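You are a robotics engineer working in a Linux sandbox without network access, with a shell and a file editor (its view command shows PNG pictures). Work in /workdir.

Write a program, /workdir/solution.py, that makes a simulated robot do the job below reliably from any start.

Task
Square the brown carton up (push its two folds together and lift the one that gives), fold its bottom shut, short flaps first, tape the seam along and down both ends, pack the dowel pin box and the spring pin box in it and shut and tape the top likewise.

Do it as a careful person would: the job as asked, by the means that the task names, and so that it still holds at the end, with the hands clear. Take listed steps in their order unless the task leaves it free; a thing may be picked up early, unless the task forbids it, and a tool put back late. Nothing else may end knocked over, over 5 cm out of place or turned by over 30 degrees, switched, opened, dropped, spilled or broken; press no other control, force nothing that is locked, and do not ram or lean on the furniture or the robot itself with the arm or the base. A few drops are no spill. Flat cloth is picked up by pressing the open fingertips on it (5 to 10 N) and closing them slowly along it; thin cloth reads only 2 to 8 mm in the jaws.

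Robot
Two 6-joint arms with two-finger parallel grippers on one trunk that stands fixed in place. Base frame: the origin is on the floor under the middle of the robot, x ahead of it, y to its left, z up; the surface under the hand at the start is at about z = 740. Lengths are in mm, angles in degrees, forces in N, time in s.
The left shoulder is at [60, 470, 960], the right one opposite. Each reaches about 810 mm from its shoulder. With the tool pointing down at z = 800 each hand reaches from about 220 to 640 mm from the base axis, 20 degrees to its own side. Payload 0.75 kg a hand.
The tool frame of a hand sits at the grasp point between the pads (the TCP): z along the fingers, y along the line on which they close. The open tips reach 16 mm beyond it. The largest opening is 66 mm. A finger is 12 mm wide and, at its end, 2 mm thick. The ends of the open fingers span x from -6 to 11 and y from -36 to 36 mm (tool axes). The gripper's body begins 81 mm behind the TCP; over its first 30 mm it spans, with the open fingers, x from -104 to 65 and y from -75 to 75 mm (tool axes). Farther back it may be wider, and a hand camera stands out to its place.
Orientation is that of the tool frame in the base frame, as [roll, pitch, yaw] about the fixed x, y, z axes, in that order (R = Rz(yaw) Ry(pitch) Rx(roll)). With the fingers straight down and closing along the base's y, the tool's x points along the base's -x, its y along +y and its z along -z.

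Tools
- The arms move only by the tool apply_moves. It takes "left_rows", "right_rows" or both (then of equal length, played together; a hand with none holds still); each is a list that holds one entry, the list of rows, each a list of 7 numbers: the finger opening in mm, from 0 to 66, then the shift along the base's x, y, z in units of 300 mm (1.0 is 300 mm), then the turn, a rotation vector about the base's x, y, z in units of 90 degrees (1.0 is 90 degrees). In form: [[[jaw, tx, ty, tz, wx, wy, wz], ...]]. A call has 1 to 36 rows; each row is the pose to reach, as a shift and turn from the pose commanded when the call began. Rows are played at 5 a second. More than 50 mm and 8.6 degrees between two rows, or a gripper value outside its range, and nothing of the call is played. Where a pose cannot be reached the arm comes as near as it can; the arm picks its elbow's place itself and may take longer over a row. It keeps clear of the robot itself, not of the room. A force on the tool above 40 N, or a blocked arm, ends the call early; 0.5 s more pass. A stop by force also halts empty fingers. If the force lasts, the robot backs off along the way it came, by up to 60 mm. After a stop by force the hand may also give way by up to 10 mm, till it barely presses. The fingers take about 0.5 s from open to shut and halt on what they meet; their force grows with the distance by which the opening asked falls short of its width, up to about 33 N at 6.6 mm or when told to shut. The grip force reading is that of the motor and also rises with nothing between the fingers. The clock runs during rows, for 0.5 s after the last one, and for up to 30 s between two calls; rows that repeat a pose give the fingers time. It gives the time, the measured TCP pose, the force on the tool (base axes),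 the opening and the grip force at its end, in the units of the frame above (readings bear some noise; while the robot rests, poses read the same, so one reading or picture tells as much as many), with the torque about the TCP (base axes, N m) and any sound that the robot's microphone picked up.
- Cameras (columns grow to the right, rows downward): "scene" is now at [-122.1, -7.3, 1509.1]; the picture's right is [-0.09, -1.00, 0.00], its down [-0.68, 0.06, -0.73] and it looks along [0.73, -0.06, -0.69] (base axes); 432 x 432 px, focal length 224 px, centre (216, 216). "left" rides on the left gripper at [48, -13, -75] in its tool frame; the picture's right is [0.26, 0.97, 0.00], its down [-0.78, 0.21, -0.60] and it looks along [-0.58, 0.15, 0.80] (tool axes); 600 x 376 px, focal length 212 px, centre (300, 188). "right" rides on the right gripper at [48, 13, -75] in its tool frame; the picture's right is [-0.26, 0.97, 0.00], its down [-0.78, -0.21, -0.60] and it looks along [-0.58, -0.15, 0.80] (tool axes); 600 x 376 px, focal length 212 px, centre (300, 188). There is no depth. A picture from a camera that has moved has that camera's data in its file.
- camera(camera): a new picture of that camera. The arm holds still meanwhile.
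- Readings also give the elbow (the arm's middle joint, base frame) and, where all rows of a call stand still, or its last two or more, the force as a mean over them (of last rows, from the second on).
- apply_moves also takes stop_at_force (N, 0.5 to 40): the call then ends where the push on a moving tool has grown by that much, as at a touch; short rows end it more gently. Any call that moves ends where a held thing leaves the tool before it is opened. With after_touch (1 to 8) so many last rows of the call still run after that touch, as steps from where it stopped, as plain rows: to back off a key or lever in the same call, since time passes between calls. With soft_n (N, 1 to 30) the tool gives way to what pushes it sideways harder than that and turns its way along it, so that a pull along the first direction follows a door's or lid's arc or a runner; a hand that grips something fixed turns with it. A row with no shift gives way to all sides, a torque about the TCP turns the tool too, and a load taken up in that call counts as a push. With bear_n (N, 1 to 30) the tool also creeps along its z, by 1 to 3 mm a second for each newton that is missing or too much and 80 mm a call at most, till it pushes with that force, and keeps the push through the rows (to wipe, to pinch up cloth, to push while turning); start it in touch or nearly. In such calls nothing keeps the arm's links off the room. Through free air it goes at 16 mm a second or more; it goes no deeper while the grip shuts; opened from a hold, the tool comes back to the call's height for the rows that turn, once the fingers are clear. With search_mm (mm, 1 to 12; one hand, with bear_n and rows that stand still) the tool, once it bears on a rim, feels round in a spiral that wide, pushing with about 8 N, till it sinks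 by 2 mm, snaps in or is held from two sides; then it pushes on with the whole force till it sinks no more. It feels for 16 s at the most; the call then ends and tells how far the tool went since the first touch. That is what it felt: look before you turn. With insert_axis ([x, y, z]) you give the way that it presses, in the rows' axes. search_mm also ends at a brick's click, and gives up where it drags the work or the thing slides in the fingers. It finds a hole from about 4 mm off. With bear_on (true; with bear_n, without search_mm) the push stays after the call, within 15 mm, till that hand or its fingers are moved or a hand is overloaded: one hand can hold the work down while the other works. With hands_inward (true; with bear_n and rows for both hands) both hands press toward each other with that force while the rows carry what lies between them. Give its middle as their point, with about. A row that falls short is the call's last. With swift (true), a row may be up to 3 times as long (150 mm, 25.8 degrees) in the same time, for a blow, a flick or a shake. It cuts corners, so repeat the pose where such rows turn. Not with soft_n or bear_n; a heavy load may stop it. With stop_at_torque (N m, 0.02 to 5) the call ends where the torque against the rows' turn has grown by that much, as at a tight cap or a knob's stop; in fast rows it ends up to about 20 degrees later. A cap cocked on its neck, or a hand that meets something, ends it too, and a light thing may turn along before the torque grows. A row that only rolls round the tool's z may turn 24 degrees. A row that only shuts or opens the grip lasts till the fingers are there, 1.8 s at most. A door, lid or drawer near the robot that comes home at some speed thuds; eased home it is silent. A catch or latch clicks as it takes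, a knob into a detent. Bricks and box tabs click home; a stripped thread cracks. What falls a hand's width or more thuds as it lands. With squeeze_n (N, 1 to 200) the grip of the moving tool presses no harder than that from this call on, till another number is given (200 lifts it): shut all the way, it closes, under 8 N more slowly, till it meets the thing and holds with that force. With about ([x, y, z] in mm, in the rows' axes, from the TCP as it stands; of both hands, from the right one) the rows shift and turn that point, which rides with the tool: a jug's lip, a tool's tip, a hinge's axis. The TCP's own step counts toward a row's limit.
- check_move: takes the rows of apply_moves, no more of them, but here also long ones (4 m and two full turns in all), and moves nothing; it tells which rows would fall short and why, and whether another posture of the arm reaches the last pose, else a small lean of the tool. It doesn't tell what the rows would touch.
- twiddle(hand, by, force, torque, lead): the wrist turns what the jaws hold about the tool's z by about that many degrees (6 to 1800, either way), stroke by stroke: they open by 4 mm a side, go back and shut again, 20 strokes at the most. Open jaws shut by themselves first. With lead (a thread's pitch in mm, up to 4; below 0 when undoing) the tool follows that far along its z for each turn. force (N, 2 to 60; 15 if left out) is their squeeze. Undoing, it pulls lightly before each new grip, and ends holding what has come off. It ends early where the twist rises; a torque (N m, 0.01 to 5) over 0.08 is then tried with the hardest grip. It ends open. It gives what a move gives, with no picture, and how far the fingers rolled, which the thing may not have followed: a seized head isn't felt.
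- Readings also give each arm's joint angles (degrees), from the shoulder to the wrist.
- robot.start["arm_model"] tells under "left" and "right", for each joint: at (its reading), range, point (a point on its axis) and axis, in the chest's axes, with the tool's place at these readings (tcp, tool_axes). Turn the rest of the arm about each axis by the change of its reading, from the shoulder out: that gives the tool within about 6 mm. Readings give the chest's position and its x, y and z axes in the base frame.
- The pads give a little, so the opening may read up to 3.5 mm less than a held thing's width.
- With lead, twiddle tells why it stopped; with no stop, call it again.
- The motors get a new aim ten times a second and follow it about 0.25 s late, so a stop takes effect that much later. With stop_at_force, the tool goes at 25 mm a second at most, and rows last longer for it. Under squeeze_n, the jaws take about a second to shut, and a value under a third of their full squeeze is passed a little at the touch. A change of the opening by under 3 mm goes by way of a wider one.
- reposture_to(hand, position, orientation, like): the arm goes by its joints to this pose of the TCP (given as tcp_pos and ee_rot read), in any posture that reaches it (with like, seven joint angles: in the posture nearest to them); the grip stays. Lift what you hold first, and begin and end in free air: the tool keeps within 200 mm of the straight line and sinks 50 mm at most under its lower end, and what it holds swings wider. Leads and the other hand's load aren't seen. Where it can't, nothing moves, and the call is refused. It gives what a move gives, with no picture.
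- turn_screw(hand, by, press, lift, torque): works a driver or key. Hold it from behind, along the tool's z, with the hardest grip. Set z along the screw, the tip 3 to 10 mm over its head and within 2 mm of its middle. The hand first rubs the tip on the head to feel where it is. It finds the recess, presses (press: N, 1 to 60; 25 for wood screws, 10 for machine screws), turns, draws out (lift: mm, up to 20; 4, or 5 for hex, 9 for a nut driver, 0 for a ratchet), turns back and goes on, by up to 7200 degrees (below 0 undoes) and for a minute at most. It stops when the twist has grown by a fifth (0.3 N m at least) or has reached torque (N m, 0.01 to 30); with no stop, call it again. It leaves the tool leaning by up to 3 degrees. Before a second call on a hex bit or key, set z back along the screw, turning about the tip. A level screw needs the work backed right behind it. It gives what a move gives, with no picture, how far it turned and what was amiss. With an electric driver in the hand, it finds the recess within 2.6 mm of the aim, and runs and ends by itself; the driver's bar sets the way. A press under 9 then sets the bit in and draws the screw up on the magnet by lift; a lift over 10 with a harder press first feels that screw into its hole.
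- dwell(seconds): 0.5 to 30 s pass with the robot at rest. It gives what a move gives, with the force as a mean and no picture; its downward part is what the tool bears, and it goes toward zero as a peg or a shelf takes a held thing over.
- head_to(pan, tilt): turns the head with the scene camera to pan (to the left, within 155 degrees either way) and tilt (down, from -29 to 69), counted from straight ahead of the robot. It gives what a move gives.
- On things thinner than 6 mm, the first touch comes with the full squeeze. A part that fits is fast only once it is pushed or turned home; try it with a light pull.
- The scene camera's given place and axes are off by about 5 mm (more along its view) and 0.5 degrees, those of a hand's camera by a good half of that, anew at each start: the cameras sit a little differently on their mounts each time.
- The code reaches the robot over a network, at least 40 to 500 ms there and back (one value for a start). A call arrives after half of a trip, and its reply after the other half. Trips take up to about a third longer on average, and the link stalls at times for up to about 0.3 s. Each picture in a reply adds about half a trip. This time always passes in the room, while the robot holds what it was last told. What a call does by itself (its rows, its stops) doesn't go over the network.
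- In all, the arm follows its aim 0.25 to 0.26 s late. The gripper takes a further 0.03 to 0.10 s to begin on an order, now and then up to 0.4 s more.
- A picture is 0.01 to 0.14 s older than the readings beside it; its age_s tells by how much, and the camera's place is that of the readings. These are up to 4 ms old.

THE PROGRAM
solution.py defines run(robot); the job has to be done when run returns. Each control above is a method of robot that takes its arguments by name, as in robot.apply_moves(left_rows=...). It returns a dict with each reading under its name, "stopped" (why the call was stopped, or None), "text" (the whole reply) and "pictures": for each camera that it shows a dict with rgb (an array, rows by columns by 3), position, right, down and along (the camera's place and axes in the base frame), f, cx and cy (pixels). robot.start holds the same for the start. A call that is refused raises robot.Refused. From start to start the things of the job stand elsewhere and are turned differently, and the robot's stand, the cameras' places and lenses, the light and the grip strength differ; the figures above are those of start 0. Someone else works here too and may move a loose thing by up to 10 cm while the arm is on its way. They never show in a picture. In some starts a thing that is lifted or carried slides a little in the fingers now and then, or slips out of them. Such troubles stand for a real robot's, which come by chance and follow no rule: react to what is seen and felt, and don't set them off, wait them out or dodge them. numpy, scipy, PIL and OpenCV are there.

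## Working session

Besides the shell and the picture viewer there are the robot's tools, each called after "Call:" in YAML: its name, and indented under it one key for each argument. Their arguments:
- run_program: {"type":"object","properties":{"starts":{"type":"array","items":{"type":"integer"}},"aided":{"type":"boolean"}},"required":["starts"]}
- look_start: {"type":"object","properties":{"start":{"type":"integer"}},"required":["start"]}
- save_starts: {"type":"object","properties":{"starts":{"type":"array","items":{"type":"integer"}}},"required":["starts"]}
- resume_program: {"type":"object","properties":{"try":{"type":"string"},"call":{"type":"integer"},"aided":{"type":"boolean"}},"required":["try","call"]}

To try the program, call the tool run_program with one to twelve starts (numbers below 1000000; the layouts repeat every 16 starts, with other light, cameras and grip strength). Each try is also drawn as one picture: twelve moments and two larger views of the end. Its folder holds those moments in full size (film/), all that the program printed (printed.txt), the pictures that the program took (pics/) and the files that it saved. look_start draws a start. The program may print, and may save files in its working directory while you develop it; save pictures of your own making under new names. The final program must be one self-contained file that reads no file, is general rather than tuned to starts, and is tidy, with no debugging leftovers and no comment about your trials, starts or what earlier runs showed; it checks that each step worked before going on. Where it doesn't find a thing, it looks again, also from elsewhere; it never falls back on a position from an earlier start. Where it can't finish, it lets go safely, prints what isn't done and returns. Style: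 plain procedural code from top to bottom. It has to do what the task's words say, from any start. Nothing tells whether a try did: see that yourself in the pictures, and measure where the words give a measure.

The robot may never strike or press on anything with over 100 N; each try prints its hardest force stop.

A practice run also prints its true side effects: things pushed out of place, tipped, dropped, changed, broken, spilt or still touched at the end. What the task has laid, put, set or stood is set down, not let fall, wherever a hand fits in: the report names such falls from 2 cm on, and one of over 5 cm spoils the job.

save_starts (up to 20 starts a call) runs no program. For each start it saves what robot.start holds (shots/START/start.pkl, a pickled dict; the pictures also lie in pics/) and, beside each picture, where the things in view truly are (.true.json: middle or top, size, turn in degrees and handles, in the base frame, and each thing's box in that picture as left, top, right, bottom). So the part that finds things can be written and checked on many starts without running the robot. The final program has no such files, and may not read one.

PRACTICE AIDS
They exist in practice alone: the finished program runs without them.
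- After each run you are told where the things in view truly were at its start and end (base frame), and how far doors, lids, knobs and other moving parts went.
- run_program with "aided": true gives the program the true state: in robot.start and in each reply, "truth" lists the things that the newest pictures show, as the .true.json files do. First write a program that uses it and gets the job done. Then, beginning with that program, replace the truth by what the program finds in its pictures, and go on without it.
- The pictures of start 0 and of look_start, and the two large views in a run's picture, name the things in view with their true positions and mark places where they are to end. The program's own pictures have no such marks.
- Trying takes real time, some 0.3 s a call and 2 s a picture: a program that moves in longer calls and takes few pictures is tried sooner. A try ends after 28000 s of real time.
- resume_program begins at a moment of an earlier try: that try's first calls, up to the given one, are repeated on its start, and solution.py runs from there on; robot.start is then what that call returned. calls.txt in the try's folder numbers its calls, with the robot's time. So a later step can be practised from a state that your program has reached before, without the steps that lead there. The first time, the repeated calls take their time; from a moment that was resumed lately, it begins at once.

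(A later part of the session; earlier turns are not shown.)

```bash
cd /workdir; cat exp/core.py
```

```text
from itertools import product

import numpy as np
import cv2
from scipy.optimize import least_squares
from scipy.spatial.transform import Rotation

X, Y, Z = np.eye(3)
HANDS = ("left", "right")
SIDE = {"left": 1, "right": -1}
SHOULDER = {h: np.array([60.0, 470 * SIDE[h], 960]) for h in HANDS}
LIMITS = np.array([[-172, 172], [-102, 68], [18, 175], [-172, 172], [-103, 124], [-172, 172]], float)
TOOL = np.array([[0, 0, 1], [0, 1, 0], [-1, 0, 0]], float)
SAG = np.array([0, 2.85, 1.05, 4.5, 1.3, 0])
FRICTION = np.array([0.15, 0.25, 0.36, 0.2, 0.27, 0.26])
FRICTION_LOAD = np.array([0, 1.6, 0.47, 0.6, 0, 0])
GIVE = np.array([0.26, 0.19, 0.2, 0.65, 0.54, 4])
LOAD_BEND = np.array([0, 0, 0, 17.5, 16, 0])

state = {}
arms = {h: {"load": (0, np.zeros(3)), "trim": np.zeros(3), "push": np.zeros(3)} for h in HANDS}


class Trouble(Exception):
    """A step could not be done."""


def vec(*v):
    return np.array(v, float)


def unit(v):
    return np.asarray(v, float) / np.linalg.norm(v)


def turn(axis, degrees):
    return Rotation.from_rotvec(unit(axis) * np.radians(degrees)).as_matrix()


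def rotvec(R):
    return Rotation.from_matrix(R).as_rotvec()


def matrix(w):
    return Rotation.from_rotvec(w).as_matrix()


def angle(R):
    return np.degrees(np.linalg.norm(rotvec(R)))


def sin(d):
    return np.sin(np.radians(d))


def cos(d):
    return np.cos(np.radians(d))


def heading(d):
    return vec(cos(d), sin(d), 0)


def bearing(v):
    return np.degrees(np.arctan2(v[1], v[0]))


def wrap(d, period=360):
    return (d + period / 2) % period - period / 2


def frame(z, y):
    z = unit(z)
    y = unit(y - z * (y @ z))
    return np.column_stack([np.cross(y, z), y, z])


def rx(d):
    return np.array([[1, 0, 0], [0, cos(d), -sin(d)], [0, sin(d), cos(d)]])


def ry(d):
    return np.array([[cos(d), 0, sin(d)], [0, 1, 0], [-sin(d), 0, cos(d)]])


def rz(d):
    return np.array([[cos(d), -sin(d), 0], [sin(d), cos(d), 0], [0, 0, 1]])


# ---------------------------------------------------------------- arms

def links(hand, q):
    """TCP, tool axes, and each joint's axis and a point on it."""
    s = SIDE[hand]
    shoulder = SHOULDER[hand]
    upper = rz(-s * q[0]) @ ry(q[1])
    elbow = shoulder + upper @ [60, 0, 300]
    fore = upper @ ry(q[2] - 90)
    wrist = elbow + 300 * fore[:, 0]
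    rolled = fore @ rx(-s * q[3])
    end = rolled @ ry(q[4]) @ rx(-s * q[5])
    axes = np.array([-s * Z, upper[:, 1], upper[:, 1], -s * fore[:, 0], rolled[:, 1], -s * end[:, 0]])
    return wrist + 200 * end[:, 0], end @ TOOL, axes, np.array([shoulder, shoulder, elbow, wrist, wrist, wrist])


def solve(hand, p, R, near=None, flip=False):
    """Joint angles for a pose, in the posture nearest to near; None if it is too far away."""
    s = SIDE[hand]
    w = p - 200 * R[:, 2] - SHOULDER[hand]
    d, a = np.linalg.norm(w), np.hypot(60, 300)
    c1, c2 = (a * a + d * d - 9e4) / (2 * a * d), (a * a + 9e4 - d * d) / (600 * a)
    if max(abs(c1), abs(c2)) > 1:
        return None
    offset = np.degrees(np.arctan2(60, 300))
    q1 = np.degrees(np.arctan2(np.hypot(w[0], w[1]), w[2]) - np.arccos(c1)) - offset
    q2 = 180 - np.degrees(np.arccos(c2)) + offset
    M = (rz(bearing(w)) @ ry(q1 + q2 - 90)).T @ R @ TOOL.T
    q = vec(-s * bearing(w), q1, q2, -s * np.degrees(np.arctan2(M[1, 0], -M[2, 0])),
            np.degrees(np.arccos(np.clip(M[0, 0], -1, 1))), -s * np.degrees(np.arctan2(M[0, 1], M[0, 2])))
    both = [q, wrap(q * [1, 1, 1, 1, -1, 1] + [0, 0, 0, 180, 0, 180])]
    if near is None:
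        return both[int(flip)]
    return min((near + wrap(c - near) for c in both), key=lambda c: np.abs(c - near).sum())


def slack(q):
    return -99 if q is None else np.minimum(q - LIMITS[:, 0], LIMITS[:, 1] - q).min()


def room(hand, poses, flip=False):
    """The least distance (degrees) from a joint's end, a straight wrist or a stretched elbow along a chain of poses."""
    q, least = None, 99
    for pose in poses:
        q = solve(hand, pose[0], pose[1], q, flip)
        least = min(least, slack(q))
        if q is None:
            break
        least = min(least, (-q[4] if flip else q[4]) - 5, (q[2] - 24) / 4)
    return least


def call(name, **args):
    reply = getattr(state["robot"], name)(**args)
    if "left_tcp_pos" in reply:
        state["reading"] = reply
    return reply


def reading(hand, name):
    return np.array(state["reading"][hand + "_" + name], float)


def pose_of(hand):
    return reading(hand, "tcp_pos"), Rotation.from_euler("xyz", reading(hand, "ee_rot"), degrees=True).as_matrix()


def levers(hand, q, point, force=-Z):
    """The torque (N m) that a force at a point of the tool has about each joint."""
    p, R, axes, points = links(hand, q)
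    return np.einsum("ij,ij->i", np.cross(p + R @ point - points, force), axes) / 1000


def joints(hand):
    """The measured joint angles, with the bend that the hand's load adds beyond the motors."""
    q = solve(hand, *pose_of(hand), reading(hand, "joint angles")[[0, 1, 3, 4, 5, 6]])
    mass, point = arms[hand]["load"]
    return q + mass * LOAD_BEND * levers(hand, q, point)


def felt(hand):
    return links(hand, joints(hand))[:2]


def goal_of(hand):
    return links(hand, arms[hand]["q"])[:2]


def lag(hand):
    return goal_of(hand)[0] - felt(hand)[0]


def adopt(hand):
    """Take the measured pose as both goal and command, as the robot does after a stop."""
    arms[hand].update(q=joints(hand), sent=pose_of(hand), way=np.zeros(6), bias=np.zeros(6), trim=np.zeros(3),
                      push=np.zeros(3))


def command(hand):
    """The pose to ask for so that the soft joints come to rest at the goal."""
    arm = arms[hand]
    mass, point = arm["load"]
    own, load = levers(hand, arm["q"], -100 * Z), mass * levers(hand, arm["q"], point)
    droop = SAG * own + (9.81 * GIVE + LOAD_BEND) * load - GIVE * levers(hand, arm["q"], 16 * Z, arm["push"])
    q = arm["q"] + arm["bias"] - droop + (FRICTION + FRICTION_LOAD * np.abs(own + 0.5 * load)) * arm["way"]
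    p, R = links(hand, np.clip(q, LIMITS[:, 0] - 2, LIMITS[:, 1] + 1))[:2]
    return p + arm["trim"], R


def between(a, b, t):
    return a[0] + (b[0] - a[0]) * t, matrix(rotvec(b[1] @ a[1].T) * t) @ a[1]


def steps(a, b, step, turn_step):
    return max(1, int(np.ceil(max(np.linalg.norm(b[0] - a[0]) / step, angle(b[1] @ a[1].T) / turn_step) - 1e-6)))


def play(plan, hold=0, pushes=None, may_stop=False, **options):
    """Play equally long lists of joint goals; False if the robot stopped early and that was allowed."""
    rows = {h: [arms[h]["sent"]] for h in plan}
    count = len(next(iter(plan.values())))
    for k in range(count):
        aims = {}
        for h in plan:
            arm = arms[h]
            if pushes and h in pushes:
                arm["push"] = arm["push"] + (pushes[h] - arm["push"]) / (count - k)
            arm["way"] = np.clip(arm["way"] + (plan[h][k] - arm["q"]) / 0.15, -1, 1)
            arm["q"] = plan[h][k]
            aims[h] = command(h)
        n = max(steps(rows[h][-1], aims[h], 49, 8.4) for h in plan)
        for h in plan:
            last = rows[h][-1]
            rows[h] += [between(last, aims[h], (i + 1) / n) for i in range(n)]
    rows = {h: r[1:] + r[-1:] * hold for h, r in rows.items()}
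    for first in range(0, len(next(iter(rows.values()))), 36):
        args = {}
        for h, r in rows.items():
            p0, R0 = arms[h]["sent"]
            part = r[first:first + 36]
            args[h + "_rows"] = [[[float(arms[h]["jaw"]), *((p - p0) / 300).tolist(),
                                   *(rotvec(R @ R0.T) / (np.pi / 2)).tolist()] for p, R in part]]
            arms[h]["sent"] = part[-1]
        reply = call("apply_moves", **args, **options)
        if reply["stopped"] or "out of reach" in reply["text"]:
            for h in plan:
                adopt(h)
            if may_stop:
                return False
            raise Trouble(reply["stopped"] or "a pose was out of reach")
    return True


def move(left=None, right=None, step=30, turn_step=6, hold=0, **options):
    """Straight moves through poses (position, axes); None keeps what the hand has."""
    routes = {h: r if isinstance(r, list) else [r] for h, r in zip(HANDS, (left, right)) if r is not None}
    plan = {h: [arms[h]["q"]] for h in routes}
    now = {h: goal_of(h) for h in routes}
    for k in range(max(map(len, routes.values()))):
        then = {}
        for h, r in routes.items():
            pose = (*r[min(k, len(r) - 1)], None, None)
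            then[h] = tuple(now[h][i] if pose[i] is None else pose[i] for i in range(2))
        n = max(steps(now[h], then[h], step, turn_step) for h in routes)
        for h in routes:
            for i in range(n):
                q = solve(h, *between(now[h], then[h], (i + 1) / n), plan[h][-1])
                if slack(q) < 0:
                    raise Trouble(f"the {h} hand cannot reach {then[h][0].round()}")
                plan[h].append(q)
        now = then
    return play({h: p[1:] for h, p in plan.items()}, hold, **options)


def shift(left=None, right=None, **options):
    return move(*[None if d is None else (goal_of(h)[0] + d,) for h, d in zip(HANDS, (left, right))], **options)


def posture(hand, pose, flip=False):
    q = solve(hand, *pose, flip=flip)
    if slack(q) < 0:
        raise Trouble(f"the {hand} hand cannot reach {pose[0].round()}")
    return q


def sweep(ends):
    """Go to joint angles through free air: the TCP along a line where it can, the wrist by its joints."""
    lines = {h: (goal_of(h)[0], links(h, q)[0]) for h, q in ends.items()}
    n = 1 + int(max(max(np.abs(q - arms[h]["q"]).max() / 7, np.linalg.norm(lines[h][1] - lines[h][0]) / 35)
                    for h, q in ends.items()))
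    plan = {h: [] for h in ends}
    for h, (p0, p1) in lines.items():
        for t in np.arange(1, n + 1) / n:
            mixed = arms[h]["q"] + (ends[h] - arms[h]["q"]) * t
            for _ in range(3):
                tcp, _, axes, points = links(h, mixed)
                J = np.radians(np.cross(axes[:3], tcp - points[:3]).T)
                mixed[:3] += np.linalg.solve(J.T @ J + 0.3 * np.eye(3), J.T @ (p0 + (p1 - p0) * t - tcp))
                mixed = np.clip(mixed, LIMITS[:, 0], LIMITS[:, 1])
            plan[h].append(mixed)
    return play(plan)


def swing(left=None, right=None, flip=False):
    return sweep({h: posture(h, pose, flip) for h, pose in zip(HANDS, (left, right)) if pose is not None})


def repose(hand, q):
    """Let the robot go to joint angles by its own way; this also sets its command anew."""
    arms[hand].update(way=np.clip((q - arms[hand]["q"]) / 0.15, -1, 1), q=q, bias=np.zeros(6), trim=np.zeros(3),
                      push=np.zeros(3))
    p, R = arms[hand]["sent"] = command(hand)
    call("reposture_to", hand=hand, position=p.tolist(), like=np.insert(q, 2, 0).tolist(),
         orientation=Rotation.from_matrix(R).as_euler("xyz", degrees=True).tolist())


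def settle(*hands, tolerance=2, tries=2):
    """Take out what is left between goal and reading, in free air."""
    for _ in range(tries):
        off = [h for h in hands if np.linalg.norm(lag(h)) > tolerance]
        if not off:
            return
        for h in off:
            arm = arms[h]
            error = arm["q"] - joints(h)
            matters = np.abs(error) > [0.12, 0.12, 0.15, 0.3, 0.3, 0.5]
            arm["bias"] = arm["bias"] + 0.7 * error * matters
            arm["way"] = np.where(matters, np.sign(error), arm["way"])
        play({h: [arms[h]["q"]] for h in off})


def jaws(left=None, right=None, wait=3, **options):
    hands = [h for h, j in zip(HANDS, (left, right)) if j is not None]
    for h, j in zip(HANDS, (left, right)):
        if j is not None:
            arms[h]["jaw"] = j
    return play({h: [arms[h]["q"]] for h in hands}, wait, **options)



def press(left=None, right=None, rows=5, hold=0):
    """Let the hands push with these forces (N) where they stand, raising them row by row."""
    ends = {h: f for h, f in zip(HANDS, (left, right)) if f is not None}
    return play({h: [arms[h]["q"]] * rows for h in ends}, hold, ends)
```

```bash
cd /workdir; cat exp/job.py
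```

```text
# ---------------------------------------------------------------- hands

PARK = vec(20, 0, 88)
TABLE = 740
HALF_LONG, HALF_WIDE, HALF_HIGH, FLAP = 101.75, 71.75, 50.5, 71
SHORT_HINGE, TOP = 46.5, 52.3
HEIGHTS = {-1: TABLE + HALF_HIGH + FLAP, 0: TABLE + 73.5, 1: TABLE + 55}
FLAT_TOP, BOX_TOP = TABLE + 10, TABLE + 34


def stance(x, y, course, up):
    """The carton's pose on the table: open top down (-1), lying with an open end toward the robot (0) or top up (1)."""
    a = heading(course)
    c = up * Z if up else np.cross(Z, a)
    return vec(x, y, HEIGHTS[up]), np.column_stack([a, np.cross(c, a), c])


def fingertips(point, along, closing):
    R = frame(along, closing)
    return point - 16 * R[:, 2], R


def tip_of(hand):
    p, R = felt(hand)
    return p + 16 * R[:, 2]


def raised(pose, height):
    return pose[0] + height * Z, pose[1]


def reachable(hand, pose, flip=False, need=8, most=60):
    """The pose, leaning about the fingertips toward the shoulder as far as the arm's reach asks."""
    across, tip = np.cross(Z, SHOULDER[hand] - pose[0]), pose[0] + 16 * pose[1][:, 2]
    options = [turn(across, lean) @ pose[1] for lean in range(0, most + 1, 2)]
    return max(((tip - 16 * R[:, 2], R) for R in options), key=lambda o: min(slack(solve(hand, *o, flip=flip)), need))


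def hover(hand, pose, flip=False, height=1010):
    return reachable(hand, raised(pose, max(height - pose[0][2], 0)), flip)


def parked(q):
    return np.r_[PARK, q[3:]]


def park(*hands):
    """Lift the hands and take them out of the way and out of the picture."""
    hands = hands or HANDS
    move(**{h: hover(h, goal_of(h), arms[h]["q"][4] < 0) for h in hands})
    sweep({h: parked(arms[h]["q"]) for h in hands})


def come_over(poses, flip=False, height=1010):
    """From where they are parked, bring the hands over these poses."""
    ends = {h: posture(h, hover(h, pose, flip, height), flip) for h, pose in poses.items()}
    for h, q in ends.items():
        repose(h, parked(q))
    sweep(ends)


def touch_down(*hands):
    """Go on lowering the hands till they meet something; the heights at which their tips then read."""
    free = list(hands)
    for _ in range(8):
        before = {h: tip_of(h)[2] for h in free}
        shift(**{h: -3.5 * Z for h in free})
        free = [h for h in free if before[h] - tip_of(h)[2] > 1.4 or lag(h)[2] > -3]
        if not free:
            return {h: tip_of(h)[2] for h in hands}
    raise Trouble("the fingers found nothing to touch")


# ---------------------------------------------------------------- squaring up

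def slide_flat(start, end):
    """Press open fingers on the flat carton and slide it toward a place, as far as one hand reaches."""
    best = (1,)
    for hand, offset, roll in product(HANDS, (0, -50, 50), (90, 270)):
        route = []
        for t in np.linspace(0, 1, 11):
            p, R = between(start, end, t)
            pose = fingertips(p + R @ vec(0, offset, 0), -Z, R @ heading(roll))
            if room(hand, [raised(pose, 60), *route, pose]) < 6:
                break
            route.append(pose)
        if len(route) - abs(offset) / 100 > best[0]:
            best = len(route) - abs(offset) / 100, hand, route
    if len(best) == 1:
        raise Trouble("the flat carton is out of reach")
    _, hand, route = best
    jaws(**{hand: 66}, wait=0)
    come_over({hand: route[0]})
    move(**{hand: raised(route[0], 20)})
    move(**{hand: route[0]}, step=6)
    press(**{hand: -7 * Z})
    move(**{hand: route[1:]}, step=10, turn_step=3)
    st(f'slid {len(route)}',[hand]) #d
    press(**{hand: 0 * Z}, rows=2)
    shift(**{hand: 40 * Z}, step=10)
    park(hand)


def square_up(flat):
    """Push the two folds together, lift the right one, and fold the tube past square so that it stays square."""
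    u, v = flat[1][:, 0], flat[1][:, 1]
    fold = vec(*flat[0][:2], 0) + 170 * v
    level = {h: TABLE for h in HANDS}

    def poke(hand, across, height, lean):
        along = -Z * cos(lean) - SIDE[hand] * v * sin(lean)
        return fingertips(fold + across * v + (level[hand] + height) * Z, along, np.cross(u, along))

    def left(opened, gap=0):
        t = np.clip((opened - 35) / 40, 0, 1)
        return poke("left", gap + 1 + 3 * t, 14 * t, 37 + 15 * t)

    def right(opened, gap=0):
        lean = np.interp(opened, [40, 80, 135], [37, 45, 28])
        return poke("right", -201 - gap - 140 * cos(opened), np.interp(opened, [20, 80], [140, 145]) * sin(opened), lean)

    def thrust(opened):
        diagonal = unit(v * (200 + 140 * cos(opened)) - Z * 140 * sin(opened))
        return np.interp(opened, [15, 40, 100], [20, 10, 7]) * diagonal - 5 * Z * (opened > 105)

    def open_to(*angles):
        for opened in angles:
            force = thrust(opened)
            move(left(opened), right(opened), step=6, turn_step=3, pushes={"left": -(force @ v) * v, "right": force})

    jaws(0, 0, wait=0)
    wide = {"left": left(0, 16), "right": right(0, 16)}
    come_over(wide)
    move(**{h: [raised(p, 30), raised(p, 5)] for h, p in wide.items()}, step=20)
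    level.update(touch_down(*HANDS))
    move(left(0, 16), right(2, 16))
    settle(*HANDS)
    move(left(0), right(2), step=4)
    press(-20 * v, 20 * v)
    st(f'push {I(level.values())}') #d
    span = np.linalg.norm(tip_of("left") - tip_of("right"))
    open_to(9, 16, 25, 35)
    print('   span',round(span),round(np.linalg.norm(tip_of("left") - tip_of("right"))),wall()) #d
    open_to(47, 60, 75, 90, 105)
    st(f'arc wall {wall()}') #d
    press(right=thrust(106), rows=2)
    move([raised(left(105, 16), 40), raised(left(105, 65), 70)], step=12, pushes={"left": 0 * Z})
    for opened in (115, 123, 129, 133, 137, 141):
        if not move(right=right(opened), step=6, pushes={"right": thrust(opened)}, may_stop=True) or (opened > 125 and lag("right") @ v > 3):
            break
    st(f'arc {opened} wall {wall()} h {tip_of("right")[2]-level["right"]:.0f}',['right']) #d
    call("dwell", seconds=4)
    for opened in (125, 110, 95):
        move(right=right(opened), step=8, pushes={"right": thrust(opened) * (opened - 95) / 40})
    move(right=raised(right(90, 25), 25), step=10)
    park()


# ---------------------------------------------------------------- turning the carton

def clamp(hand, pose, line, tilt, spot, squeeze):
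    """Open fingertips on an end wall, closing along a line and at a spot given in the carton's axes."""
    p, R = pose
    out, closing = SIDE[hand] * R[:, 0], R @ line
    up = np.cross(out, closing)
    up *= np.sign(up[2])
    along = -out * cos(tilt) - up * sin(tilt)
    side = np.sign(np.cross(along, closing)[2])
    return fingertips(p + R @ spot + out * (103.5 - squeeze), along, side * closing)


def carry(start, end, lift, line, tilt, spot, squeeze, flip=False, jaw=66):
    """Take the carton between both hands from one pose to another."""
    parts = steps(start, end, 40, 9)
    path = [start, raised(start, lift)]
    path += [raised(between(start, end, t), lift * (1 + 0.7 * sin(180 * t))) for t in np.arange(1, parts + 1) / parts]
    path += [raised(end, min(lift, 10)), raised(end, 1)]

    def both(pose, depth):
        return {h: clamp(h, pose, line, tilt, spot, depth) for h in HANDS}

    print('   room', [round(room(h, [both(p, 0)[h] for p in path], flip)) for h in HANDS]) #d
    jaws(jaw, jaw, wait=0)
    come_over(both(start, -25), flip)
    move(**both(start, -25))
    settle(*HANDS)
    for k, pose in enumerate(path):
        move(**both(pose, squeeze), step=12 if 0 < k < len(path) - 1 else 6, turn_step=4)
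        dbg_carry(k,pose,len(path)) #d
        a = pose[1][:, 0]
        lags = {h: lag(h) for h in HANDS}
        preload = np.mean([-SIDE[h] * (lags[h] + arms[h]["trim"]) @ a for h in HANDS])
        gap = (lags["left"] - lags["right"]) @ a / 2
        for h in HANDS:
            arms[h]["trim"] = arms[h]["trim"] + 0.6 * (lags[h] + SIDE[h] * (preload - squeeze - gap) * a)
    move(**both(end, 0), step=4)
    for h in HANDS:
        arms[h]["trim"] = np.zeros(3)
    move(**both(end, -25), step=5)
    park()


def slew(start, end, squeeze=4):
    carry(start, end, 6, Y, 62, start[1].T @ (25 * Z), squeeze)


def lay_down(start, end):
    """A quarter turn of the taped carton that brings its open top toward the robot."""
    top = unit(end[1].T @ Z + start[1].T @ Z)
    carry(start, end, 30, np.cross(X, top), 38, 10 * Z + end[1].T @ (5 * Z), 9, flip=True, jaw=24)


def stand_up(start, end):
    """Pinch the upper flap of the lying carton's near end and raise that end, the far edge sliding on the table."""
    courses = [bearing(pose[1][:, 0]) for pose in (start, end)]
    far = end[0][2] - TABLE
    edges = [vec(*pose[0][:2], TABLE) + d * heading(course - 90) for pose, course, d in zip((start, end), courses, (far, -73.5))]

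    def pinch(tipped, tilt, sign, depth=28):
        t = np.clip((tipped - 15) / 65, 0, 1)
        a = heading(courses[0] + t * (courses[1] - courses[0]))
        ahead = np.cross(a, Z)
        edge = edges[0] + t * (edges[1] - edges[0]) + (3 - 5 * t + 8 * sin(180 * t)) * Z
        hinge = edge + turn(a, tipped) @ (145 * Z - (far + HALF_HIGH) * ahead)
        R = turn(a, tilt)
        return fingertips(hinge - (FLAP - depth) * R @ ahead, R @ (ahead * cos(20) + a * sin(20)), sign * R @ Z)

    def route(sign):
        p, R = pinch(0, 25, sign)
        astride = p + vec(0, 0, -22), R
        return [(astride[0] - 60 * np.cross(start[1][:, 0], Z), R), astride,
                *[pinch(tipped, max(25, 8 + 0.94 * tipped), sign) for tipped in range(10, 91, 10)]]

    flip, way = max(((flip, route(sign)) for sign in (1, -1) for flip in (False, True)), key=lambda o: room("right", o[1], o[0]))
    print('   room',flip,[round(room('right',route(s),f)) for s in(1,-1) for f in(0,1)],I(solve('right',*way[0],flip=flip)),I(solve('right',*way[-1],flip=flip))) #d
    jaws(right=66, wait=0)
    come_over({"right": way[0]}, flip)
    move(right=way[0], step=20)
    settle("right")
    move(right=way[1:3], step=8)
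    st('hook',['right']); cs() #d
    jaws(right=0, wait=4)
    st('shut',['right']); cs() #d
    for pose in way[3:]:
        move(right=pose, step=12, turn_step=4)
        if pose is way[5] or pose is way[-2]: st('',['right']); cs() #d
    st('end',['right']); cs() #d
    jaws(right=40)
    shift(right=-50 * way[-1][1][:, 2], step=12)
    park("right")


# ---------------------------------------------------------------- flaps

def short_flap_pose(hand, pose, radius, fold, lean, opening=66):
    """The inner one of the open fingers on a short flap that is folded inward by so many degrees."""
    a = pose[1][:, 0]
    out = SIDE[hand] * a
    tip = pose[0] + out * (HALF_LONG - radius * sin(fold)) + Z * (SHORT_HINGE + radius * cos(fold)) + 8 * np.cross(a, Z)
    p, R = fingertips(tip, -Z * cos(lean) - out * sin(lean), a)
    return p + SIDE[hand] * R[:, 1] * opening / 2, R


def long_flap_pose(hand, pose, radius, fold, lean):
    """Shut fingertips on a long flap that is folded inward by so many degrees."""
    a = pose[1][:, 0]
    out = SIDE[hand] * np.cross(Z, a)
    along = -Z - out * np.tan(np.radians(lean)) - 0.7 * SIDE[hand] * a
    tip = pose[0] + out * (HALF_WIDE - radius * sin(fold)) + Z * (HALF_HIGH + radius * cos(fold))
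    return reachable(hand, fingertips(tip, along, np.cross(along, -out)), need=14, most=30)


def flap_routes(place, pose, way, right_way=None):
    return {h: [place(h, pose, *w) for w in ways] for h, ways in zip(HANDS, (way, right_way or way))}


def begin_at(routes, jaw, height):
    """Bring both hands down to the first poses of their routes."""
    first = {h: route[0] for h, route in routes.items()}
    jaws(jaw, jaw, wait=0)
    come_over(first, height=height)
    move(**first, step=15)
    settle(*HANDS)


def fold_short_flaps(pose):
    """Push both short flaps in, then pinch each against its wall so that it springs back to about level."""
    def both(*way):
        return flap_routes(short_flap_pose, pose, way)

    begin_at(both((66, -40, 32)), 66, pose[0][2] + 160)
    move(**both((60, -22, 32), (58, -8, 32), (52, 5, 32), (47, 20, 30), (42, 45, 25), (38, 70, 20), (36, 90, 15), (36, 115, 12),
                (38, 130, 10)), step=5)
    st('short'); cs() #d
    for opening, fold in ((45, 132), (32, 138), (24, 147), (18, 156), (12, 164), (9, 167)):
        for h in HANDS:
            arms[h]["jaw"] = opening
        move(**both((27 / -cos(fold), fold, 8, opening)), step=5, hold=2, may_stop=True)
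    jaws(9, 9, wait=4, may_stop=True)
    call("dwell", seconds=3)
    st('pinch'); cs() #d
    jaws(24, 24, wait=2, may_stop=True)
    for h in HANDS:
        arms[h]["jaw"] = 66
    move(**both((38, 130, 10)), step=8, may_stop=True)
    move(**both((30, 90, 10), (90, 10, 20)), step=12)
    park()


def fold_long_flaps(pose):
    """Raise the long flaps if they are spread, and fold them in."""
    near = [(86, -72, 40), (62, -68, 40), (56, -48, 34), (54, -26, 27), (51, -8, 25)]
    far = [(66, -42, 12), (66, -42, 12), (64, -40, 12), (54, -24, 12), (51, -8, 14)]
    routes = flap_routes(long_flap_pose, pose, near, far)
    begin_at(routes, 0, pose[0][2] + 160)
    move(**routes, step=6)
    inward = np.cross(pose[1][:, 0], Z)
    for force, *way in ((8, (48, 5, 20), (44, 20, 20), (41, 32, 20)), (11, (39, 48, 20), (38, 65, 20)), (12, (39, 95, 20))):
        fold = way[-1][1]
        move(**flap_routes(long_flap_pose, pose, way), step=4,
             pushes={h: force * (SIDE[h] * inward * cos(fold) - Z * sin(fold)) for h in HANDS})
        st(str(fold)); cs() #d
    call("dwell", seconds=2)
    st('long'); cs() #d
    move(**flap_routes(long_flap_pose, pose, [(48, 55, 20), (110, 10, 15)]), step=12, pushes={h: 0 * Z for h in HANDS})
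    park()


def spread_flaps(pose):
    """Bend the top flaps outward, the near one far, so that a hand fits into the carton."""
    routes = flap_routes(short_flap_pose, pose, [(58, 32, 8), (52, 5, 8), (52, -20, 5), (52, -45, 5)])
    begin_at(routes, 66, 1000)
    move(**routes, step=6)
    call("dwell", seconds=2)
    move(**flap_routes(short_flap_pose, pose, [(52, -20, 5), (55, 5, 8), (110, 5, 12)]), step=10)
    park()
    cs() #d
    near = [(62, 25, 5), (56, 5, 5), (54, -10, 5), (52, -20, 5), (50, -32, 5), (50, -45, 3), (50, -58, 3), (50, -70, 0),
            (50, -85, 0), (50, -100, 0), (50, -112, 0)]
    back = [(50, -85, 0), (50, -60, 3), (52, -30, 3), (55, -5, 5), (90, 5, 5)]
    routes, returns = (flap_routes(long_flap_pose, pose, way, [(r, max(fold, -45), 5) for r, fold, _ in way]) for way in (near, back))
    begin_at(routes, 0, 1000)
    move(**routes, step=6)
    call("dwell", seconds=3)
    move(**returns, step=8)
    park()


# ---------------------------------------------------------------- tape

GUN_LOAD = 0.5, vec(55, -5, 55)
GUN_HOLD = vec(130, 19, 135), frame(vec(sin(46), 0, -cos(46)), -Y).T


def gun_pose(carton, along, height, pitch, aside=0, hold=GUN_HOLD):
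    """The left hand's pose that has the roller at a place of the seam's frame, the handle leading and raised by pitch."""
    t = carton[1][:, 0]
    left = np.cross(Z, t)
    R = np.column_stack([-cos(pitch) * t - sin(pitch) * Z, cos(pitch) * Z - sin(pitch) * t, left]) @ hold[1].T
    return carton[0] + along * t + aside * left + (TOP + height) * Z - R @ hold[0], R


def bar_pose(carton, aside, height, along=22, lean=58):
    """The right hand's shut fingers laid across the seam."""
    t = carton[1][:, 0]
    left = np.cross(Z, t)
    d = left * sin(lean) - Z * cos(lean)
    pose = fingertips(carton[0] + along * t + aside * left + (TOP + height) * Z, d, np.cross(t, d))
    return reachable("right", pose, need=14, most=16)


def taping_place(up, gun):
    """Where both hands reach the whole seam best, with room beside the carton to take up the tape gun."""
    return stance(315 if up < 0 else 327, np.clip(gun[0][1] - 215, -15, 3), 42 if up < 0 else 45, up)


def handle_pose(gun, tilt=0):
    return gun[0] + gun[1] @ vec(50, 0, -7), gun[1] @ frame(vec(sin(tilt), 0, -cos(tilt)), -Y)


def within_roll(gun, route):
    """The gun's pose, turned about the grip as little as the wrist's range asks for a route."""
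    for yaw in range(0, 25, 2):
        turned = gun[0] + gun[1] @ (50 * X - 50 * heading(yaw)), gun[1] @ rz(yaw)
        if room("left", route(turned)) > 2:
            break
    return turned


def take_gun(gun):
    grip = handle_pose(within_roll(gun, lambda g: [raised(handle_pose(g), z) for z in (0, 170)]))
    jaws(60, wait=0)
    come_over({"left": grip})
    move([raised(grip, 80), raised(grip, 45)])
    settle("left")
    pic('left','gun') #d
    move(grip, step=10)
    jaws(0, wait=5)
    st('gun',['left']) #d
    arms["left"]["load"] = GUN_LOAD
    move(raised(grip, 170), step=10, hold=5, squeeze_n=18)
    print('   lifted',reading('left','opening'),reading('left','grip_force'),hang_true()) #d
    move(reachable("left", raised(grip, 330), need=30), step=15, hold=3, squeeze_n=200)
    print('   lifted',reading('left','opening'),reading('left','grip_force'),hang_true()) #d
    repose("left", arms["left"]["q"])


def put_gun(gun):
    def route(g):
        return [reachable("left", raised(handle_pose(g, 25), 280), need=2), raised(handle_pose(g, 25), 90), raised(handle_pose(g, 20), 4)]

    gun = within_roll((gun[0] + vec(-6, 10, 0), gun[1]), route)
    high, near, down = route(gun)
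    swing(high)
    move(near, step=15)
    settle("left")
    move(down, step=6)
    arms["left"]["load"] = 0, np.zeros(3)
    jaws(0, wait=1)
    jaws(50)
    move(raised(handle_pose(gun, 10), 120))
    park("left")


def tape_seam(carton):
    """Lay one strip up the near end, along the seam and down the far end, and cut it."""
    t = carton[1][:, 0]
    axes = np.array([t, np.cross(Z, t), Z])
    trim, hold = np.zeros(3), GUN_HOLD

    def roll(*way, step=6, turn_step=2):
        move([gun_pose(carton, s + trim[0], z + trim[2], pitch, trim[1] + sum(aside), hold) for s, z, pitch, *aside in way],
             step=step, turn_step=turn_step)
        gs(carton,str(way[-1])+'b'+I(behind()),hold) #d

    def behind():
        """How far the roller stays behind its goal, along the seam, aside and upward."""
        (p, R), (p_felt, R_felt) = goal_of("left"), felt("left")
        return axes @ (p + R @ hold[0] - p_felt - R_felt @ hold[0])

    def lean_on(axis, wanted, *place):
        """Move the goal till the roller bears on the carton with the wanted give."""
        for _ in range(3):
            roll(place)
            error = wanted - behind()[axis]
            if abs(error) < 3:
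                return
            trim[axis] += np.clip(error, -10, 10)

    roll((0, 110, 60, 200), (-120, 105, 60, 60), step=25, turn_step=5)
    settle("left")
    pic('scene','wait'); call('dwell',seconds=.5); hold=see_hold() #d
    jaws(right=0, wait=0)
    come_over({"right": bar_pose(carton, 35, 80)}, height=0)
    settle("right")
    move(right=[bar_pose(carton, *w) for w in ((35, 50), (30, 30), (22, 15), (15, 0), (15, -6))], step=6)
    st('bar',['right']); cs() #d
    roll((-145, 50, 65), (-145, 0, 80), (-134, -48, 94, -7), step=15, turn_step=4)
    lean_on(0, 20, -86, -48, 94, -7)
    roll((-86, -5, 94, -7), step=4)
    roll((-88, 8, 90, -6), (-92, 24, 85, -3), step=4)
    trim[0] = 0
    roll((-86, 16, 80), (-80, -8, 78))
    lean_on(2, -19, -72, -8, 78)
    roll((-35, -8, 78), step=5)
    move(right=[bar_pose(carton, *w) for w in ((15, 22, 30), (-50, 35, 30), (-50, 30, -75), (-38, 10, -78))], step=20)
    move(right=bar_pose(carton, -38, -10, -78), step=6)
    st('hold',['right']); cs() #d
    roll((-10, -9, 72), (60, -9, 72), (80, -11, 62), (100, -12, 50), step=5)
    roll((130, -10, 42), step=5)
    trim[2] = 0
    roll((128, -6, 20), (124, -12, 3), turn_step=3)
    lean_on(0, -11, 104, -12, 3)
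    roll((104, -44, 3), step=4)
    roll((110, -44, 20), (114, -46, 40), (114, -46, 78), step=5, turn_step=3)
    roll((140, -40, 75), (160, 20, 65), (100, 110, 60, 200), step=20, turn_step=5)
    move(right=[bar_pose(carton, -38, 10, -78), bar_pose(carton, -70, 70, -78)], step=15)
    park("right")


# ---------------------------------------------------------------- packing

HAND_SHAPE = np.array([[x, y, -72] for x in (-20, 20) for y in range(-78, 79, 26)]
                      + [[x, y, z] for x, z in ((65, -70), (65, -95), (-70, -95), (-120, -95), (-120, -140)) for y in (-28, 28)]
                      + [[x, y, z] for x in (-38, 38) for y in (-38, 38) for z in (-125, -165, -205)], float)
FINGER_SHAPE = np.array([[x, y, z] for x, y, z in product((-8, 8), (-38, 38), (16, -5))], float)
BOX_OUTLINE = np.array([[x, y, -15] for x in (-55, -27, 0, 27, 55) for y in (-22.5, 0, 22.5)], float)


def clearance(pose, shape, blocks):
    """The least distance of a shape's points from blocks, each given by its pose and two corners."""
    points = pose[0] + shape @ pose[1].T
    least = 99
    for (p, R), low, high in blocks:
        local = (points - p) @ R
        beyond = np.maximum(np.array(low) - local, local - high)
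        least = min(least, (np.linalg.norm(np.maximum(beyond, 0), axis=1) + np.minimum(beyond.max(1), 0)).min())
    return least


def gun_blocks(gun):
    return [(gun, (-55, -15, -30), (80, 15, 15)), (gun, (75, -30, -30), (190, 88, 30)), (gun, (190, -45, -30), (252, 30, 30))]


def box_block(box):
    return box, (-55, -22.5, -34), (55, 22.5, 0)


def open_carton_blocks(carton):
    return [(carton, (-104, -74, -60), (104, 74, 60)), (carton, (-100, -94, 85), (100, 135, 122)),
            (carton, (-124, -70, 85), (124, 70, 118)), (carton, (-112, -84, 60), (112, 110, 85))]


def rake_pose(hand, top):
    """Fingertips on a box's top, leaning as far as the reach asks."""
    tangent = np.cross(Z, top - SHOULDER[hand])
    return raised(reachable(hand, fingertips(top + 25 * Z, -Z, tangent), need=6), -25)


def box_grip(hand, top, back, lean=0):
    """Fingers astride a box, the hand's bulky side toward back."""
    return reachable(hand, fingertips(top + 4 * back - 15 * Z, turn(back, lean) @ -Z, np.cross(Z, back)), need=5, most=12)


def plan_fetch(box, blocks):
    """Which hand takes a box, with which side, and from where it can; the worth of that plan comes first."""
    best = (-np.inf,)
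    spots = [box[0]] + [vec(x, y, BOX_TOP) for x in range(455, 560, 15) for y in range(-270, 271, 20)]
    rakes = {h: rake_pose(h, box[0]) for h in HANDS}
    for hand, spot in product(HANDS, spots):
        way = np.linalg.norm(spot - box[0])
        far = [np.linalg.norm((p - SHOULDER[hand])[:2]) for p in (box[0], spot)]
        if far[0] > 715 or far[1] > (575 if way else 598) or way > 180 or -way < best[0]:
            continue
        for back in (box[1][:, 0], -box[1][:, 0]):
            grip = box_grip(hand, spot, back)
            if slack(solve(hand, *grip)) < 4:
                continue
            free = [clearance(grip, HAND_SHAPE, blocks), clearance(grip, FINGER_SHAPE, blocks) + 8]
            if way:
                for t in np.linspace(0.2, 1, 5):
                    free += [clearance((box[0] + t * (spot - box[0]), box[1]), BOX_OUTLINE, blocks) + 8,
                             clearance((rakes[hand][0] + t * (spot - box[0]), rakes[hand][1]), HAND_SHAPE, blocks) + 8]
                free = np.array(free) - 12
            worth = 3 * min(*free, 20) + 12 * min(*free, 8) - 96 - way - 60 * (way > 0)
            if worth > best[0]:
                best = worth, hand, spot, back, min(free)
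    return best


def rake(hand, start, end):
    """Press the fingertips on a box's top and draw it from one place to another."""
    first = rake_pose(hand, start)
    last = first[0] + 1.1 * (end - start), first[1]
    jaws(**{hand: 18}, wait=0)
    come_over({hand: first})
    move(**{hand: [raised(first, 40), raised(first, 5)]}, step=20)
    move(**{hand: raised(first, -2)}, step=6)
    press(**{hand: -9 * Z})
    move(**{hand: raised(last, -2)}, step=10)
    st('raked',[hand]) #d
    press(**{hand: 0 * Z}, rows=2)
    shift(**{hand: 40 * Z + lag(hand) * [-1, -1, 0]}, step=10)
    park(hand)


def pack(hand, box, back, carton, slot):
    grip = box_grip(hand, box[0], back)
    jaws(**{hand: 66}, wait=0)
    come_over({hand: grip}, height=1000)
    move(**{hand: [reachable(hand, raised(grip, 120)), raised(grip, 70), raised(grip, 35)]})
    settle(hand)
    pic(hand,'pre') #d
    move(**{hand: grip}, step=8)
    jaws(**{hand: 0}, wait=4)
    st('shut',[hand]); tr('dowel pin box','spring pin box') #d
    arms[hand]["load"] = 0.2, 16 * Z
    move(**{hand: [raised(grip, 60), hover(hand, grip, height=1000)]}, step=15)
    a = carton[1][:, 0]
    near = np.cross(Z, a)

    def over(offset, height):
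        return raised(box_grip(hand, vec(*carton[0][:2], BOX_TOP + 12) + slot * offset * a, near, -6 * slot), height)

    swing(**{hand: hover(hand, over(30, 0), height=1000)})
    move(**{hand: reachable(hand, over(30, 125), need=5)}, step=15)
    settle(hand)
    st('enter',[hand]); tr('dowel pin box','spring pin box'); cs(); pic(hand,'enter') #d
    for w in ((30, 70), (33, 35), (33, 12), (26, 5), (26, -2)):
        move(**{hand: over(*w)}, step=8)
        st(str(w),[hand]) #d
    arms[hand]["load"] = 0, np.zeros(3)
    jaws(**{hand: 51}, wait=3)
    move(**{hand: reachable(hand, over(26, 125), need=5)}, step=12)
    park(hand)
    tr('dowel pin box','spring pin box'); cs() #d
```

```bash
cd /workdir; cat exp/dev.py exp/steps.py exp/m1.py; cat tools/b.sh tools/s.sh
```

```text
import pickle, os, copy
np.set_printoptions(precision=1, suppress=True, linewidth=200)
class S: pass
_LOG=open('log.txt','w') if __name__!='offline' else None
if _LOG:
    def print(*a): _LOG.write(' '.join(str(x) for x in a)+'\n'); _LOG.flush()
V={}
def I(v): return '('+','.join(str(int(round(x))) for x in v)+')'
def upd(r):
    if 'truth' in r:
        new={t['name'].replace('brown carton ',''):t for t in r['truth']}; anyc=any('carton' in t['name'] for t in new.values())
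        S.truth={**{k:t for k,t in S.truth.items() if not(anyc and 'carton' in t['name'])},**new}
def mark(): S.hist[S.call]=copy.deepcopy((arms,V))
_call=call; _play=play
def call(name,**a):
    r=_call(name,**a); S.call+=1; upd(r); mark()
    S.reads[S.call]=dict({k:v for k,v in r.items() if k not in('pictures','truth','text')},truth=S.truth)
    odd=[f'{k}: {v}' for k,v in r.items() if not k.startswith(('left_','right_','left joints','right joints','chest','head','time','truth','pictures','text','stop','taken'))]
    if odd: print('   '+' '.join(o[:110] for o in odd if 'stops so far' not in o).replace('heard: ','~'))
    if r.get('stopped'): print(f'   [{S.call}] STOP',r['stopped'][:90])
    return r
def play(*a,**k):
    ok=_play(*a,**k); mark(); return ok
def pic(c,tag=None):
    P=call('camera',camera=c)['pictures'][c]
    if tag: cv2.imwrite(f'{len(S.rec):02d}_{tag}_{c}.png',P['rgb'][:,:,::-1])
    S.rec.append(dict(tag=tag,cam=c,pic=P,truth=S.truth,last={k:v for k,v in state['reading'].items() if k not in('pictures','truth','text')}))
    return P
def st(tag='',hands=HANDS):
    s=f"[{S.call}] {tag}:"
    for h in hands:
        p,R=pose_of(h); o=float(reading(h,'opening'))
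        s+=f" {h[0].upper()} {I(p)} d{I(p-goal_of(h)[0])} F{I(reading(h,'force'))}"+(f" o{o}" if abs(o-arms[h]['jaw'])>1 else '')
    print(s)
def cart():
    T=S.truth; th=[T[n]['now'] if n!='back wall' else 180-T[n]['now'] for n in('left wall','right wall','back wall') if n in T]
    th=np.mean(th) if th else 90; d=vec(-cos(th),sin(th),0); n=vec(sin(th),cos(th),0)
    L0,R0=vec(100,0,0),vec(-100,0,0)
    W={'front':vec(0,-1.75,0),'right':R0+70*d-1.75*n,'left':L0+70*d+1.75*n,'back':140*d+vec(0,1.75,0)}
    P={'right':R0,'back':R0+140*d,'left':L0+140*d}; M=[];O=[]
    for w,c in W.items():
        k='brown carton' if w=='front' else w+' wall'
        if k in T:
            M.append(c);O.append(T[k]['centre'])
            if w in P: M.append(P[w]);O.append(T[k]['pivot'])
        for e,s in(('top',1),('bottom',-1)):
            k=f'{w} {e} flap'
            if k in T: M.append(c+Z*s*(50.5 if w in('front','back') else 46.5));O.append(T[k]['pivot'])
    if len(M)<3 or np.linalg.matrix_rank(np.array(M)-np.mean(M,0),tol=1)<2:
        t=T['brown carton']; a=heading(t['yaw']+180); p=vec(*t['centre']); print('     (front wall only)',t)
        up=0 if p[2]<760 else 1 if p[2]<830 else -1
        c=up*Z if up else np.cross(a,Z); R=np.column_stack([a,np.cross(c,a),c]); return p+71.75*R[:,1]*(1 if up==0 else V.get('fs',1)),R,th
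    M=np.array(M);O=np.array(O,float)
    R=Rotation.align_vectors(O-O.mean(0),M-M.mean(0))[0].as_matrix()
    return O.mean(0)+R@(70*d-M.mean(0)),R,th
def cs(tag=''):
    try: p,R,th=cart()
    except Exception: print('     no carton'); return
    fl=' '.join(''.join(w[0] for w in n.split()[:2])+f"={t['now']:.0f}" for n,t in sorted(S.truth.items()) if 'flap' in n and abs(t['now'])>1.5)
    print(f'     {tag} C{I(p)} a{I(100*R[:,0])} c{I(100*R[:,2])} th{th:.0f} {fl}')
def tr(*names):
    print('      ',' '.join(f"{n[-7:]}:"+I(t.get('centre',t.get('top')))+''.join(f" {k}{t[k]:.0f}" for k in('yaw','tilt') if k in t) for n,t in S.truth.items() if n in names))
def run(robot):
    S.hist={}; S.reads={}; S.call=0; S.rec=[]; S.truth={}
    state['robot']=robot; state['reading']=robot.start; upd(robot.start)
    if RESUME:
        S.call=RESUME[1]; f=f'/workdir/{RESUME[0]}/state.pkl'
        if os.path.exists(f): S.hist=pickle.load(open(f,'rb'))
    saved=S.hist.get(S.call)
    if 'left_tcp_pos' not in robot.start: call('dwell',seconds=0.5)
    if saved and len(saved)==2:
        for h in HANDS: arms[h].update(saved[0][h])
        V.update(saved[1])
    else:
        for h in HANDS:
            adopt(h); arms[h]['jaw']=float(np.clip(reading(h,'opening'),0,66))
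    try: main()
    except Exception:
        import traceback; print('EXC',' | '.join(f'{f.name}:{f.line[:60]}' for f in traceback.extract_tb(__import__('sys').exc_info()[2])[-3:]),traceback.format_exc().splitlines()[-1])
    finally:
        mark(); pickle.dump(S.rec,open('rec.pkl','wb')); pickle.dump(S.hist,open('state.pkl','wb')); pickle.dump(S.reads,open('reads.pkl','wb'))
def cam_axes(h):
    s=SIDE[h]; C=np.array([[0.26*s,0.97,0],[-0.78,0.21*s,-0.60],[-0.58,0.15*s,0.80]]).T
    U,_,W=np.linalg.svd(C); return vec(48,-13*s,-75),U@W
def viewpose(h,eye,target,down,up=25):
    c,C=cam_axes(h); W=frame(target-eye,down)@rx(-up); R=W@C.T
    return eye-R@c,R

def best_view(h,eye,tg,up=22):
    d=unit(tg-eye); e=unit(np.cross(d,[0.3,0.2,1]))
    return max((viewpose(h,eye,tg,turn(d,k)@e,up) for k in range(0,360,15)),key=lambda P:min(room(h,[P]),25)+0.3*min(P[0][2]-820,40))
def gun_true():
    g=S.truth.get('red tape gun')
    if not g or 'handles' not in g: return None
    C=np.array(g['centre'],float); H=np.array(g['handles'][0],float); gy=-pose_of('left')[1][:,1]
    gx=unit(C-H-20*gy); G0=np.column_stack([gx,unit(gy-gx*(gx@gy)),unit(np.cross(gx,gy))])
    f=lambda w:(lambda G:np.r_[G@vec(93,20,0)-(C-H),(np.degrees(np.arccos(G[2,2]))-g['tilt'])*2,5*(G[:,1]-gy)])(matrix(w)@G0)
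    G=matrix(least_squares(f,np.zeros(3)).x)@G0
    return H+G@vec(236,-26,0),G
def true_pose():
    p,R,th=cart(); R=R if R[0,0]+R[1,0]>0 else R@rz(180)
    return p,R
def true_stance():
    p,R=true_pose(); return stance(p[0],p[1],bearing(R[:,0]),int(round(R[2,2])))
def true_flat():
    t=S.truth['inside']; R=rz(t['yaw']+90); return vec(*t['top'][:2],750)+R@vec(45,-70,0),R
def wall(): return S.truth['left wall']['now']
def gs(carton,tag,hold):
    r=gun_true(); p,R=felt('left'); t=carton[1][:,0]; A=np.array([t,np.cross(Z,t),Z]); c=cart()[0]+TOP*Z
    ro,G=r
    print(f"[{S.call}] {tag} felt{I(A@(p+R@hold[0]-carton[0]-TOP*Z))} true{I(A@(ro-c))} al{np.degrees(np.arctan2(-G[2,0],-G[:,0]@t)):.0f} gz{I(np.degrees([G[:,2]@t,G[2,2]]))}")
def true_gun():
    g=S.truth['red tape gun']; R=rz(g['yaw']-2); return vec(*g['handles'][0]),R
def true_box(n):
    t=S.truth[n+' pin box']; return vec(*t['centre'][:2],BOX_TOP),rz(t['yaw'])
def look(tag=None):
    pic('scene',tag); call('dwell',seconds=.5); cs('@'+(tag or ''))

def dbg_carry(k,pose,n):
    p,R,th=cart(); R=R if R[:,0]@pose[1][:,0]>0 else R@rz(180); a=pose[1][:,0]
    F=(reading('left','force')-reading('right','force'))@a/2
    S.line=(S.line if k else '   ')+f" [{k} F{F:.0f} g{(tip_of('left')-tip_of('right'))@a:.0f} th{th:.0f} w{I(np.degrees(rotvec(R@pose[1].T)))}]"*(k%3==0 or k==n-1)
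    if k==n-1 or (tip_of('left')-tip_of('right'))@a<190: print(S.line,I(p-pose[0]))

def hang_true():
    ro,G=gun_true(); p,R=felt('left'); return I(R.T@(ro-p))+I(np.degrees(rotvec(R.T@G@GUN_HOLD[1].T)))
def see_hold():
    ro,G=gun_true(); p,R=felt('left'); print('   hold',hang_true()); return R.T@(ro-p),R.T@G

def see_ends():
    c=true_stance(); t=c[1][:,0]; top=c[0]+TOP*Z
    for h,k in(('left',1),('right',-1)):
        P=best_view(h,top+k*t*215+Z*(45 if k>0 else 75)+(k<0)*np.cross(t,Z)*60,top+k*t*100-Z*25)
        try:
            come_over({h:P}); move(**{h:P}); pic(h,'end'); park(h)
        except Trouble as e: print(e)
def stage(k,name):
    if V.get('stage',0)>k or k>STOP: return False
    V['stage']=k; mark(); print(f'== {k} {name} @{S.call}'); return True
STOP=99
def to_taping(up,squeeze):
    if true_gun()[0][1]<150:
        take_gun(true_gun()); V['gun']=vec(425,159,769),np.eye(3); put_gun(V['gun']); look('gun'); tr('red tape gun')
    target=taping_place(up,true_gun()); want=bearing(target[1][:,0]); off=0
    for k in range(2):
        slew(true_stance(),(target[0],rz(off)@target[1]),squeeze); look('slewed')
        off=want-bearing(true_stance()[1][:,0])
        if abs(off)<6: break
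def main():
    if RESUME: look('resume')
    if stage(0,'slide'):
        call('head_to',pan=5,tilt=52); park(); look('start'); V['home']=V['gun']=gun=true_gun()
        y=min(gun[0][1]-180,50)-170
        x=min([345]+[(b[0]+BOX_OUTLINE@b[1].T)[:,0].min()-130 for b in map(true_box,('dowel','spring')) if abs(b[0][1]-y)<220]); spot=vec(max(x,300),y,FLAT_TOP),np.eye(3)
        for _ in range(3):
            f=true_flat(); print(I(f[0]),round(bearing(f[1][:,0])))
            if np.abs(f[0]-spot[0]).max()<15 and angle(f[1])<8: break
            slide_flat(f,spot); look('flat')
    y=-45
    if stage(1,'square'): square_up(true_flat()); look('tube')
    if stage(2,'down'): stand_up(true_stance(),stance(340,y,88,-1)); look('down')
    if stage(3,'short'): fold_short_flaps(true_stance()); look('short')
    if stage(4,'long'): fold_long_flaps(true_stance()); look('long')
    if stage(5,'slew'): to_taping(-1,4)
    if stage(6,'tape'): take_gun(true_gun()); tape_seam(true_stance()); put_gun(V['gun']); look('taped'); tr('red tape gun')
    if stage(7,'slew'): slew(true_stance(),stance(345,y,88,-1)); look('back')
    if stage(8,'lie'): lay_down(true_stance(),stance(365,y,90,0)); look('lying')
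    if stage(9,'up'): stand_up(true_stance(),stance(332,y+15,86,1)); look('up')
    if stage(10,'spread'): spread_flaps(true_stance()); look('spread')
    for k in range(2):
        if stage(11+k,'box'):
            for _ in range(4):
                c=true_stance(); todo=[n for n in('dowel','spring') if np.linalg.norm((true_box(n)[0]-c[0])[:2])>90]
                fixed=gun_blocks(true_gun())+open_carton_blocks(c)
                (w,h,spot,back,free),n=max(((plan_fetch(true_box(n),fixed+[box_block(true_box(o)) for o in todo if o!=n]),n) for n in todo),key=lambda o:o[0][0])
                b=true_box(n); print('! ',n,I(b[0][:2]),h[0],I(spot[:2]),round(free))
                if np.linalg.norm(spot-b[0])<1: break
                rake(h,b[0],spot); look()
            if k==0: V['slot']=SIDE[h]
            pack(h,b,back,c,V['slot']*(1-2*k)); look('packed'); c=true_stance(); print('! in',[I((true_box(n)[0]-c[0])@c[1][:,:2])+str(S.truth[n+' pin box']['centre'][2]) for n in('dowel','spring')])
    if stage(13,'short'): fold_short_flaps(true_stance()); look('short')
    if stage(14,'long'): fold_long_flaps(true_stance()); look('long')
    if stage(15,'slew'): to_taping(1,7)
    if stage(16,'tape'): take_gun(true_gun()); tape_seam(true_stance()); put_gun(V['gun']); look('taped'); tr('red tape gun')
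    if stage(17,'end'):
        if np.linalg.norm(V['gun'][0]-V['home'][0])>1:
            slew(true_stance(),stance(345,-70,88,1),7); look('away'); take_gun(true_gun()); put_gun(V['home']); look('home')
        see_ends()
#!/bin/bash
# build: b.sh eN [try call]
cd /workdir
if [ -n "$2" ]; then R="('$2',$3)"; else R=None; fi
(cat exp/core.py; echo "RESUME=$R"; cat exp/dev.py exp/steps.py exp/job.py exp/$1.py) > solution.py
python -m py_compile solution.py
#!/bin/bash
# summaries of the last N runs
for d in $(ls -d /workdir/runs/*/ | tail -${1:-1}); do echo "## $(basename $d)"; grep -E '^== |@[a-z]|STOP|EXC|snap|thud|reach|taping place|^!' $d/log.txt | grep -v 'left the tool' | sed -E 's/ c\(-?[0-9],-?[0-9],-?100\)//; s/ th(8[7-9]|9[0-3])//; s/ (lb|rb|fb|bb|lt|rt|ft|bt)=(8[7-9]|9[0-9]|10[0-9])//g; s/ +/ /g; s/== ([0-9]+) [a-z]+ /|\1/; s/ @[a-z]+//; s/rip(, )?//g' | cut -c1-${2:-200} | tr '\n' ' ' | sed -E 's/ +/ /g'; echo; done
```

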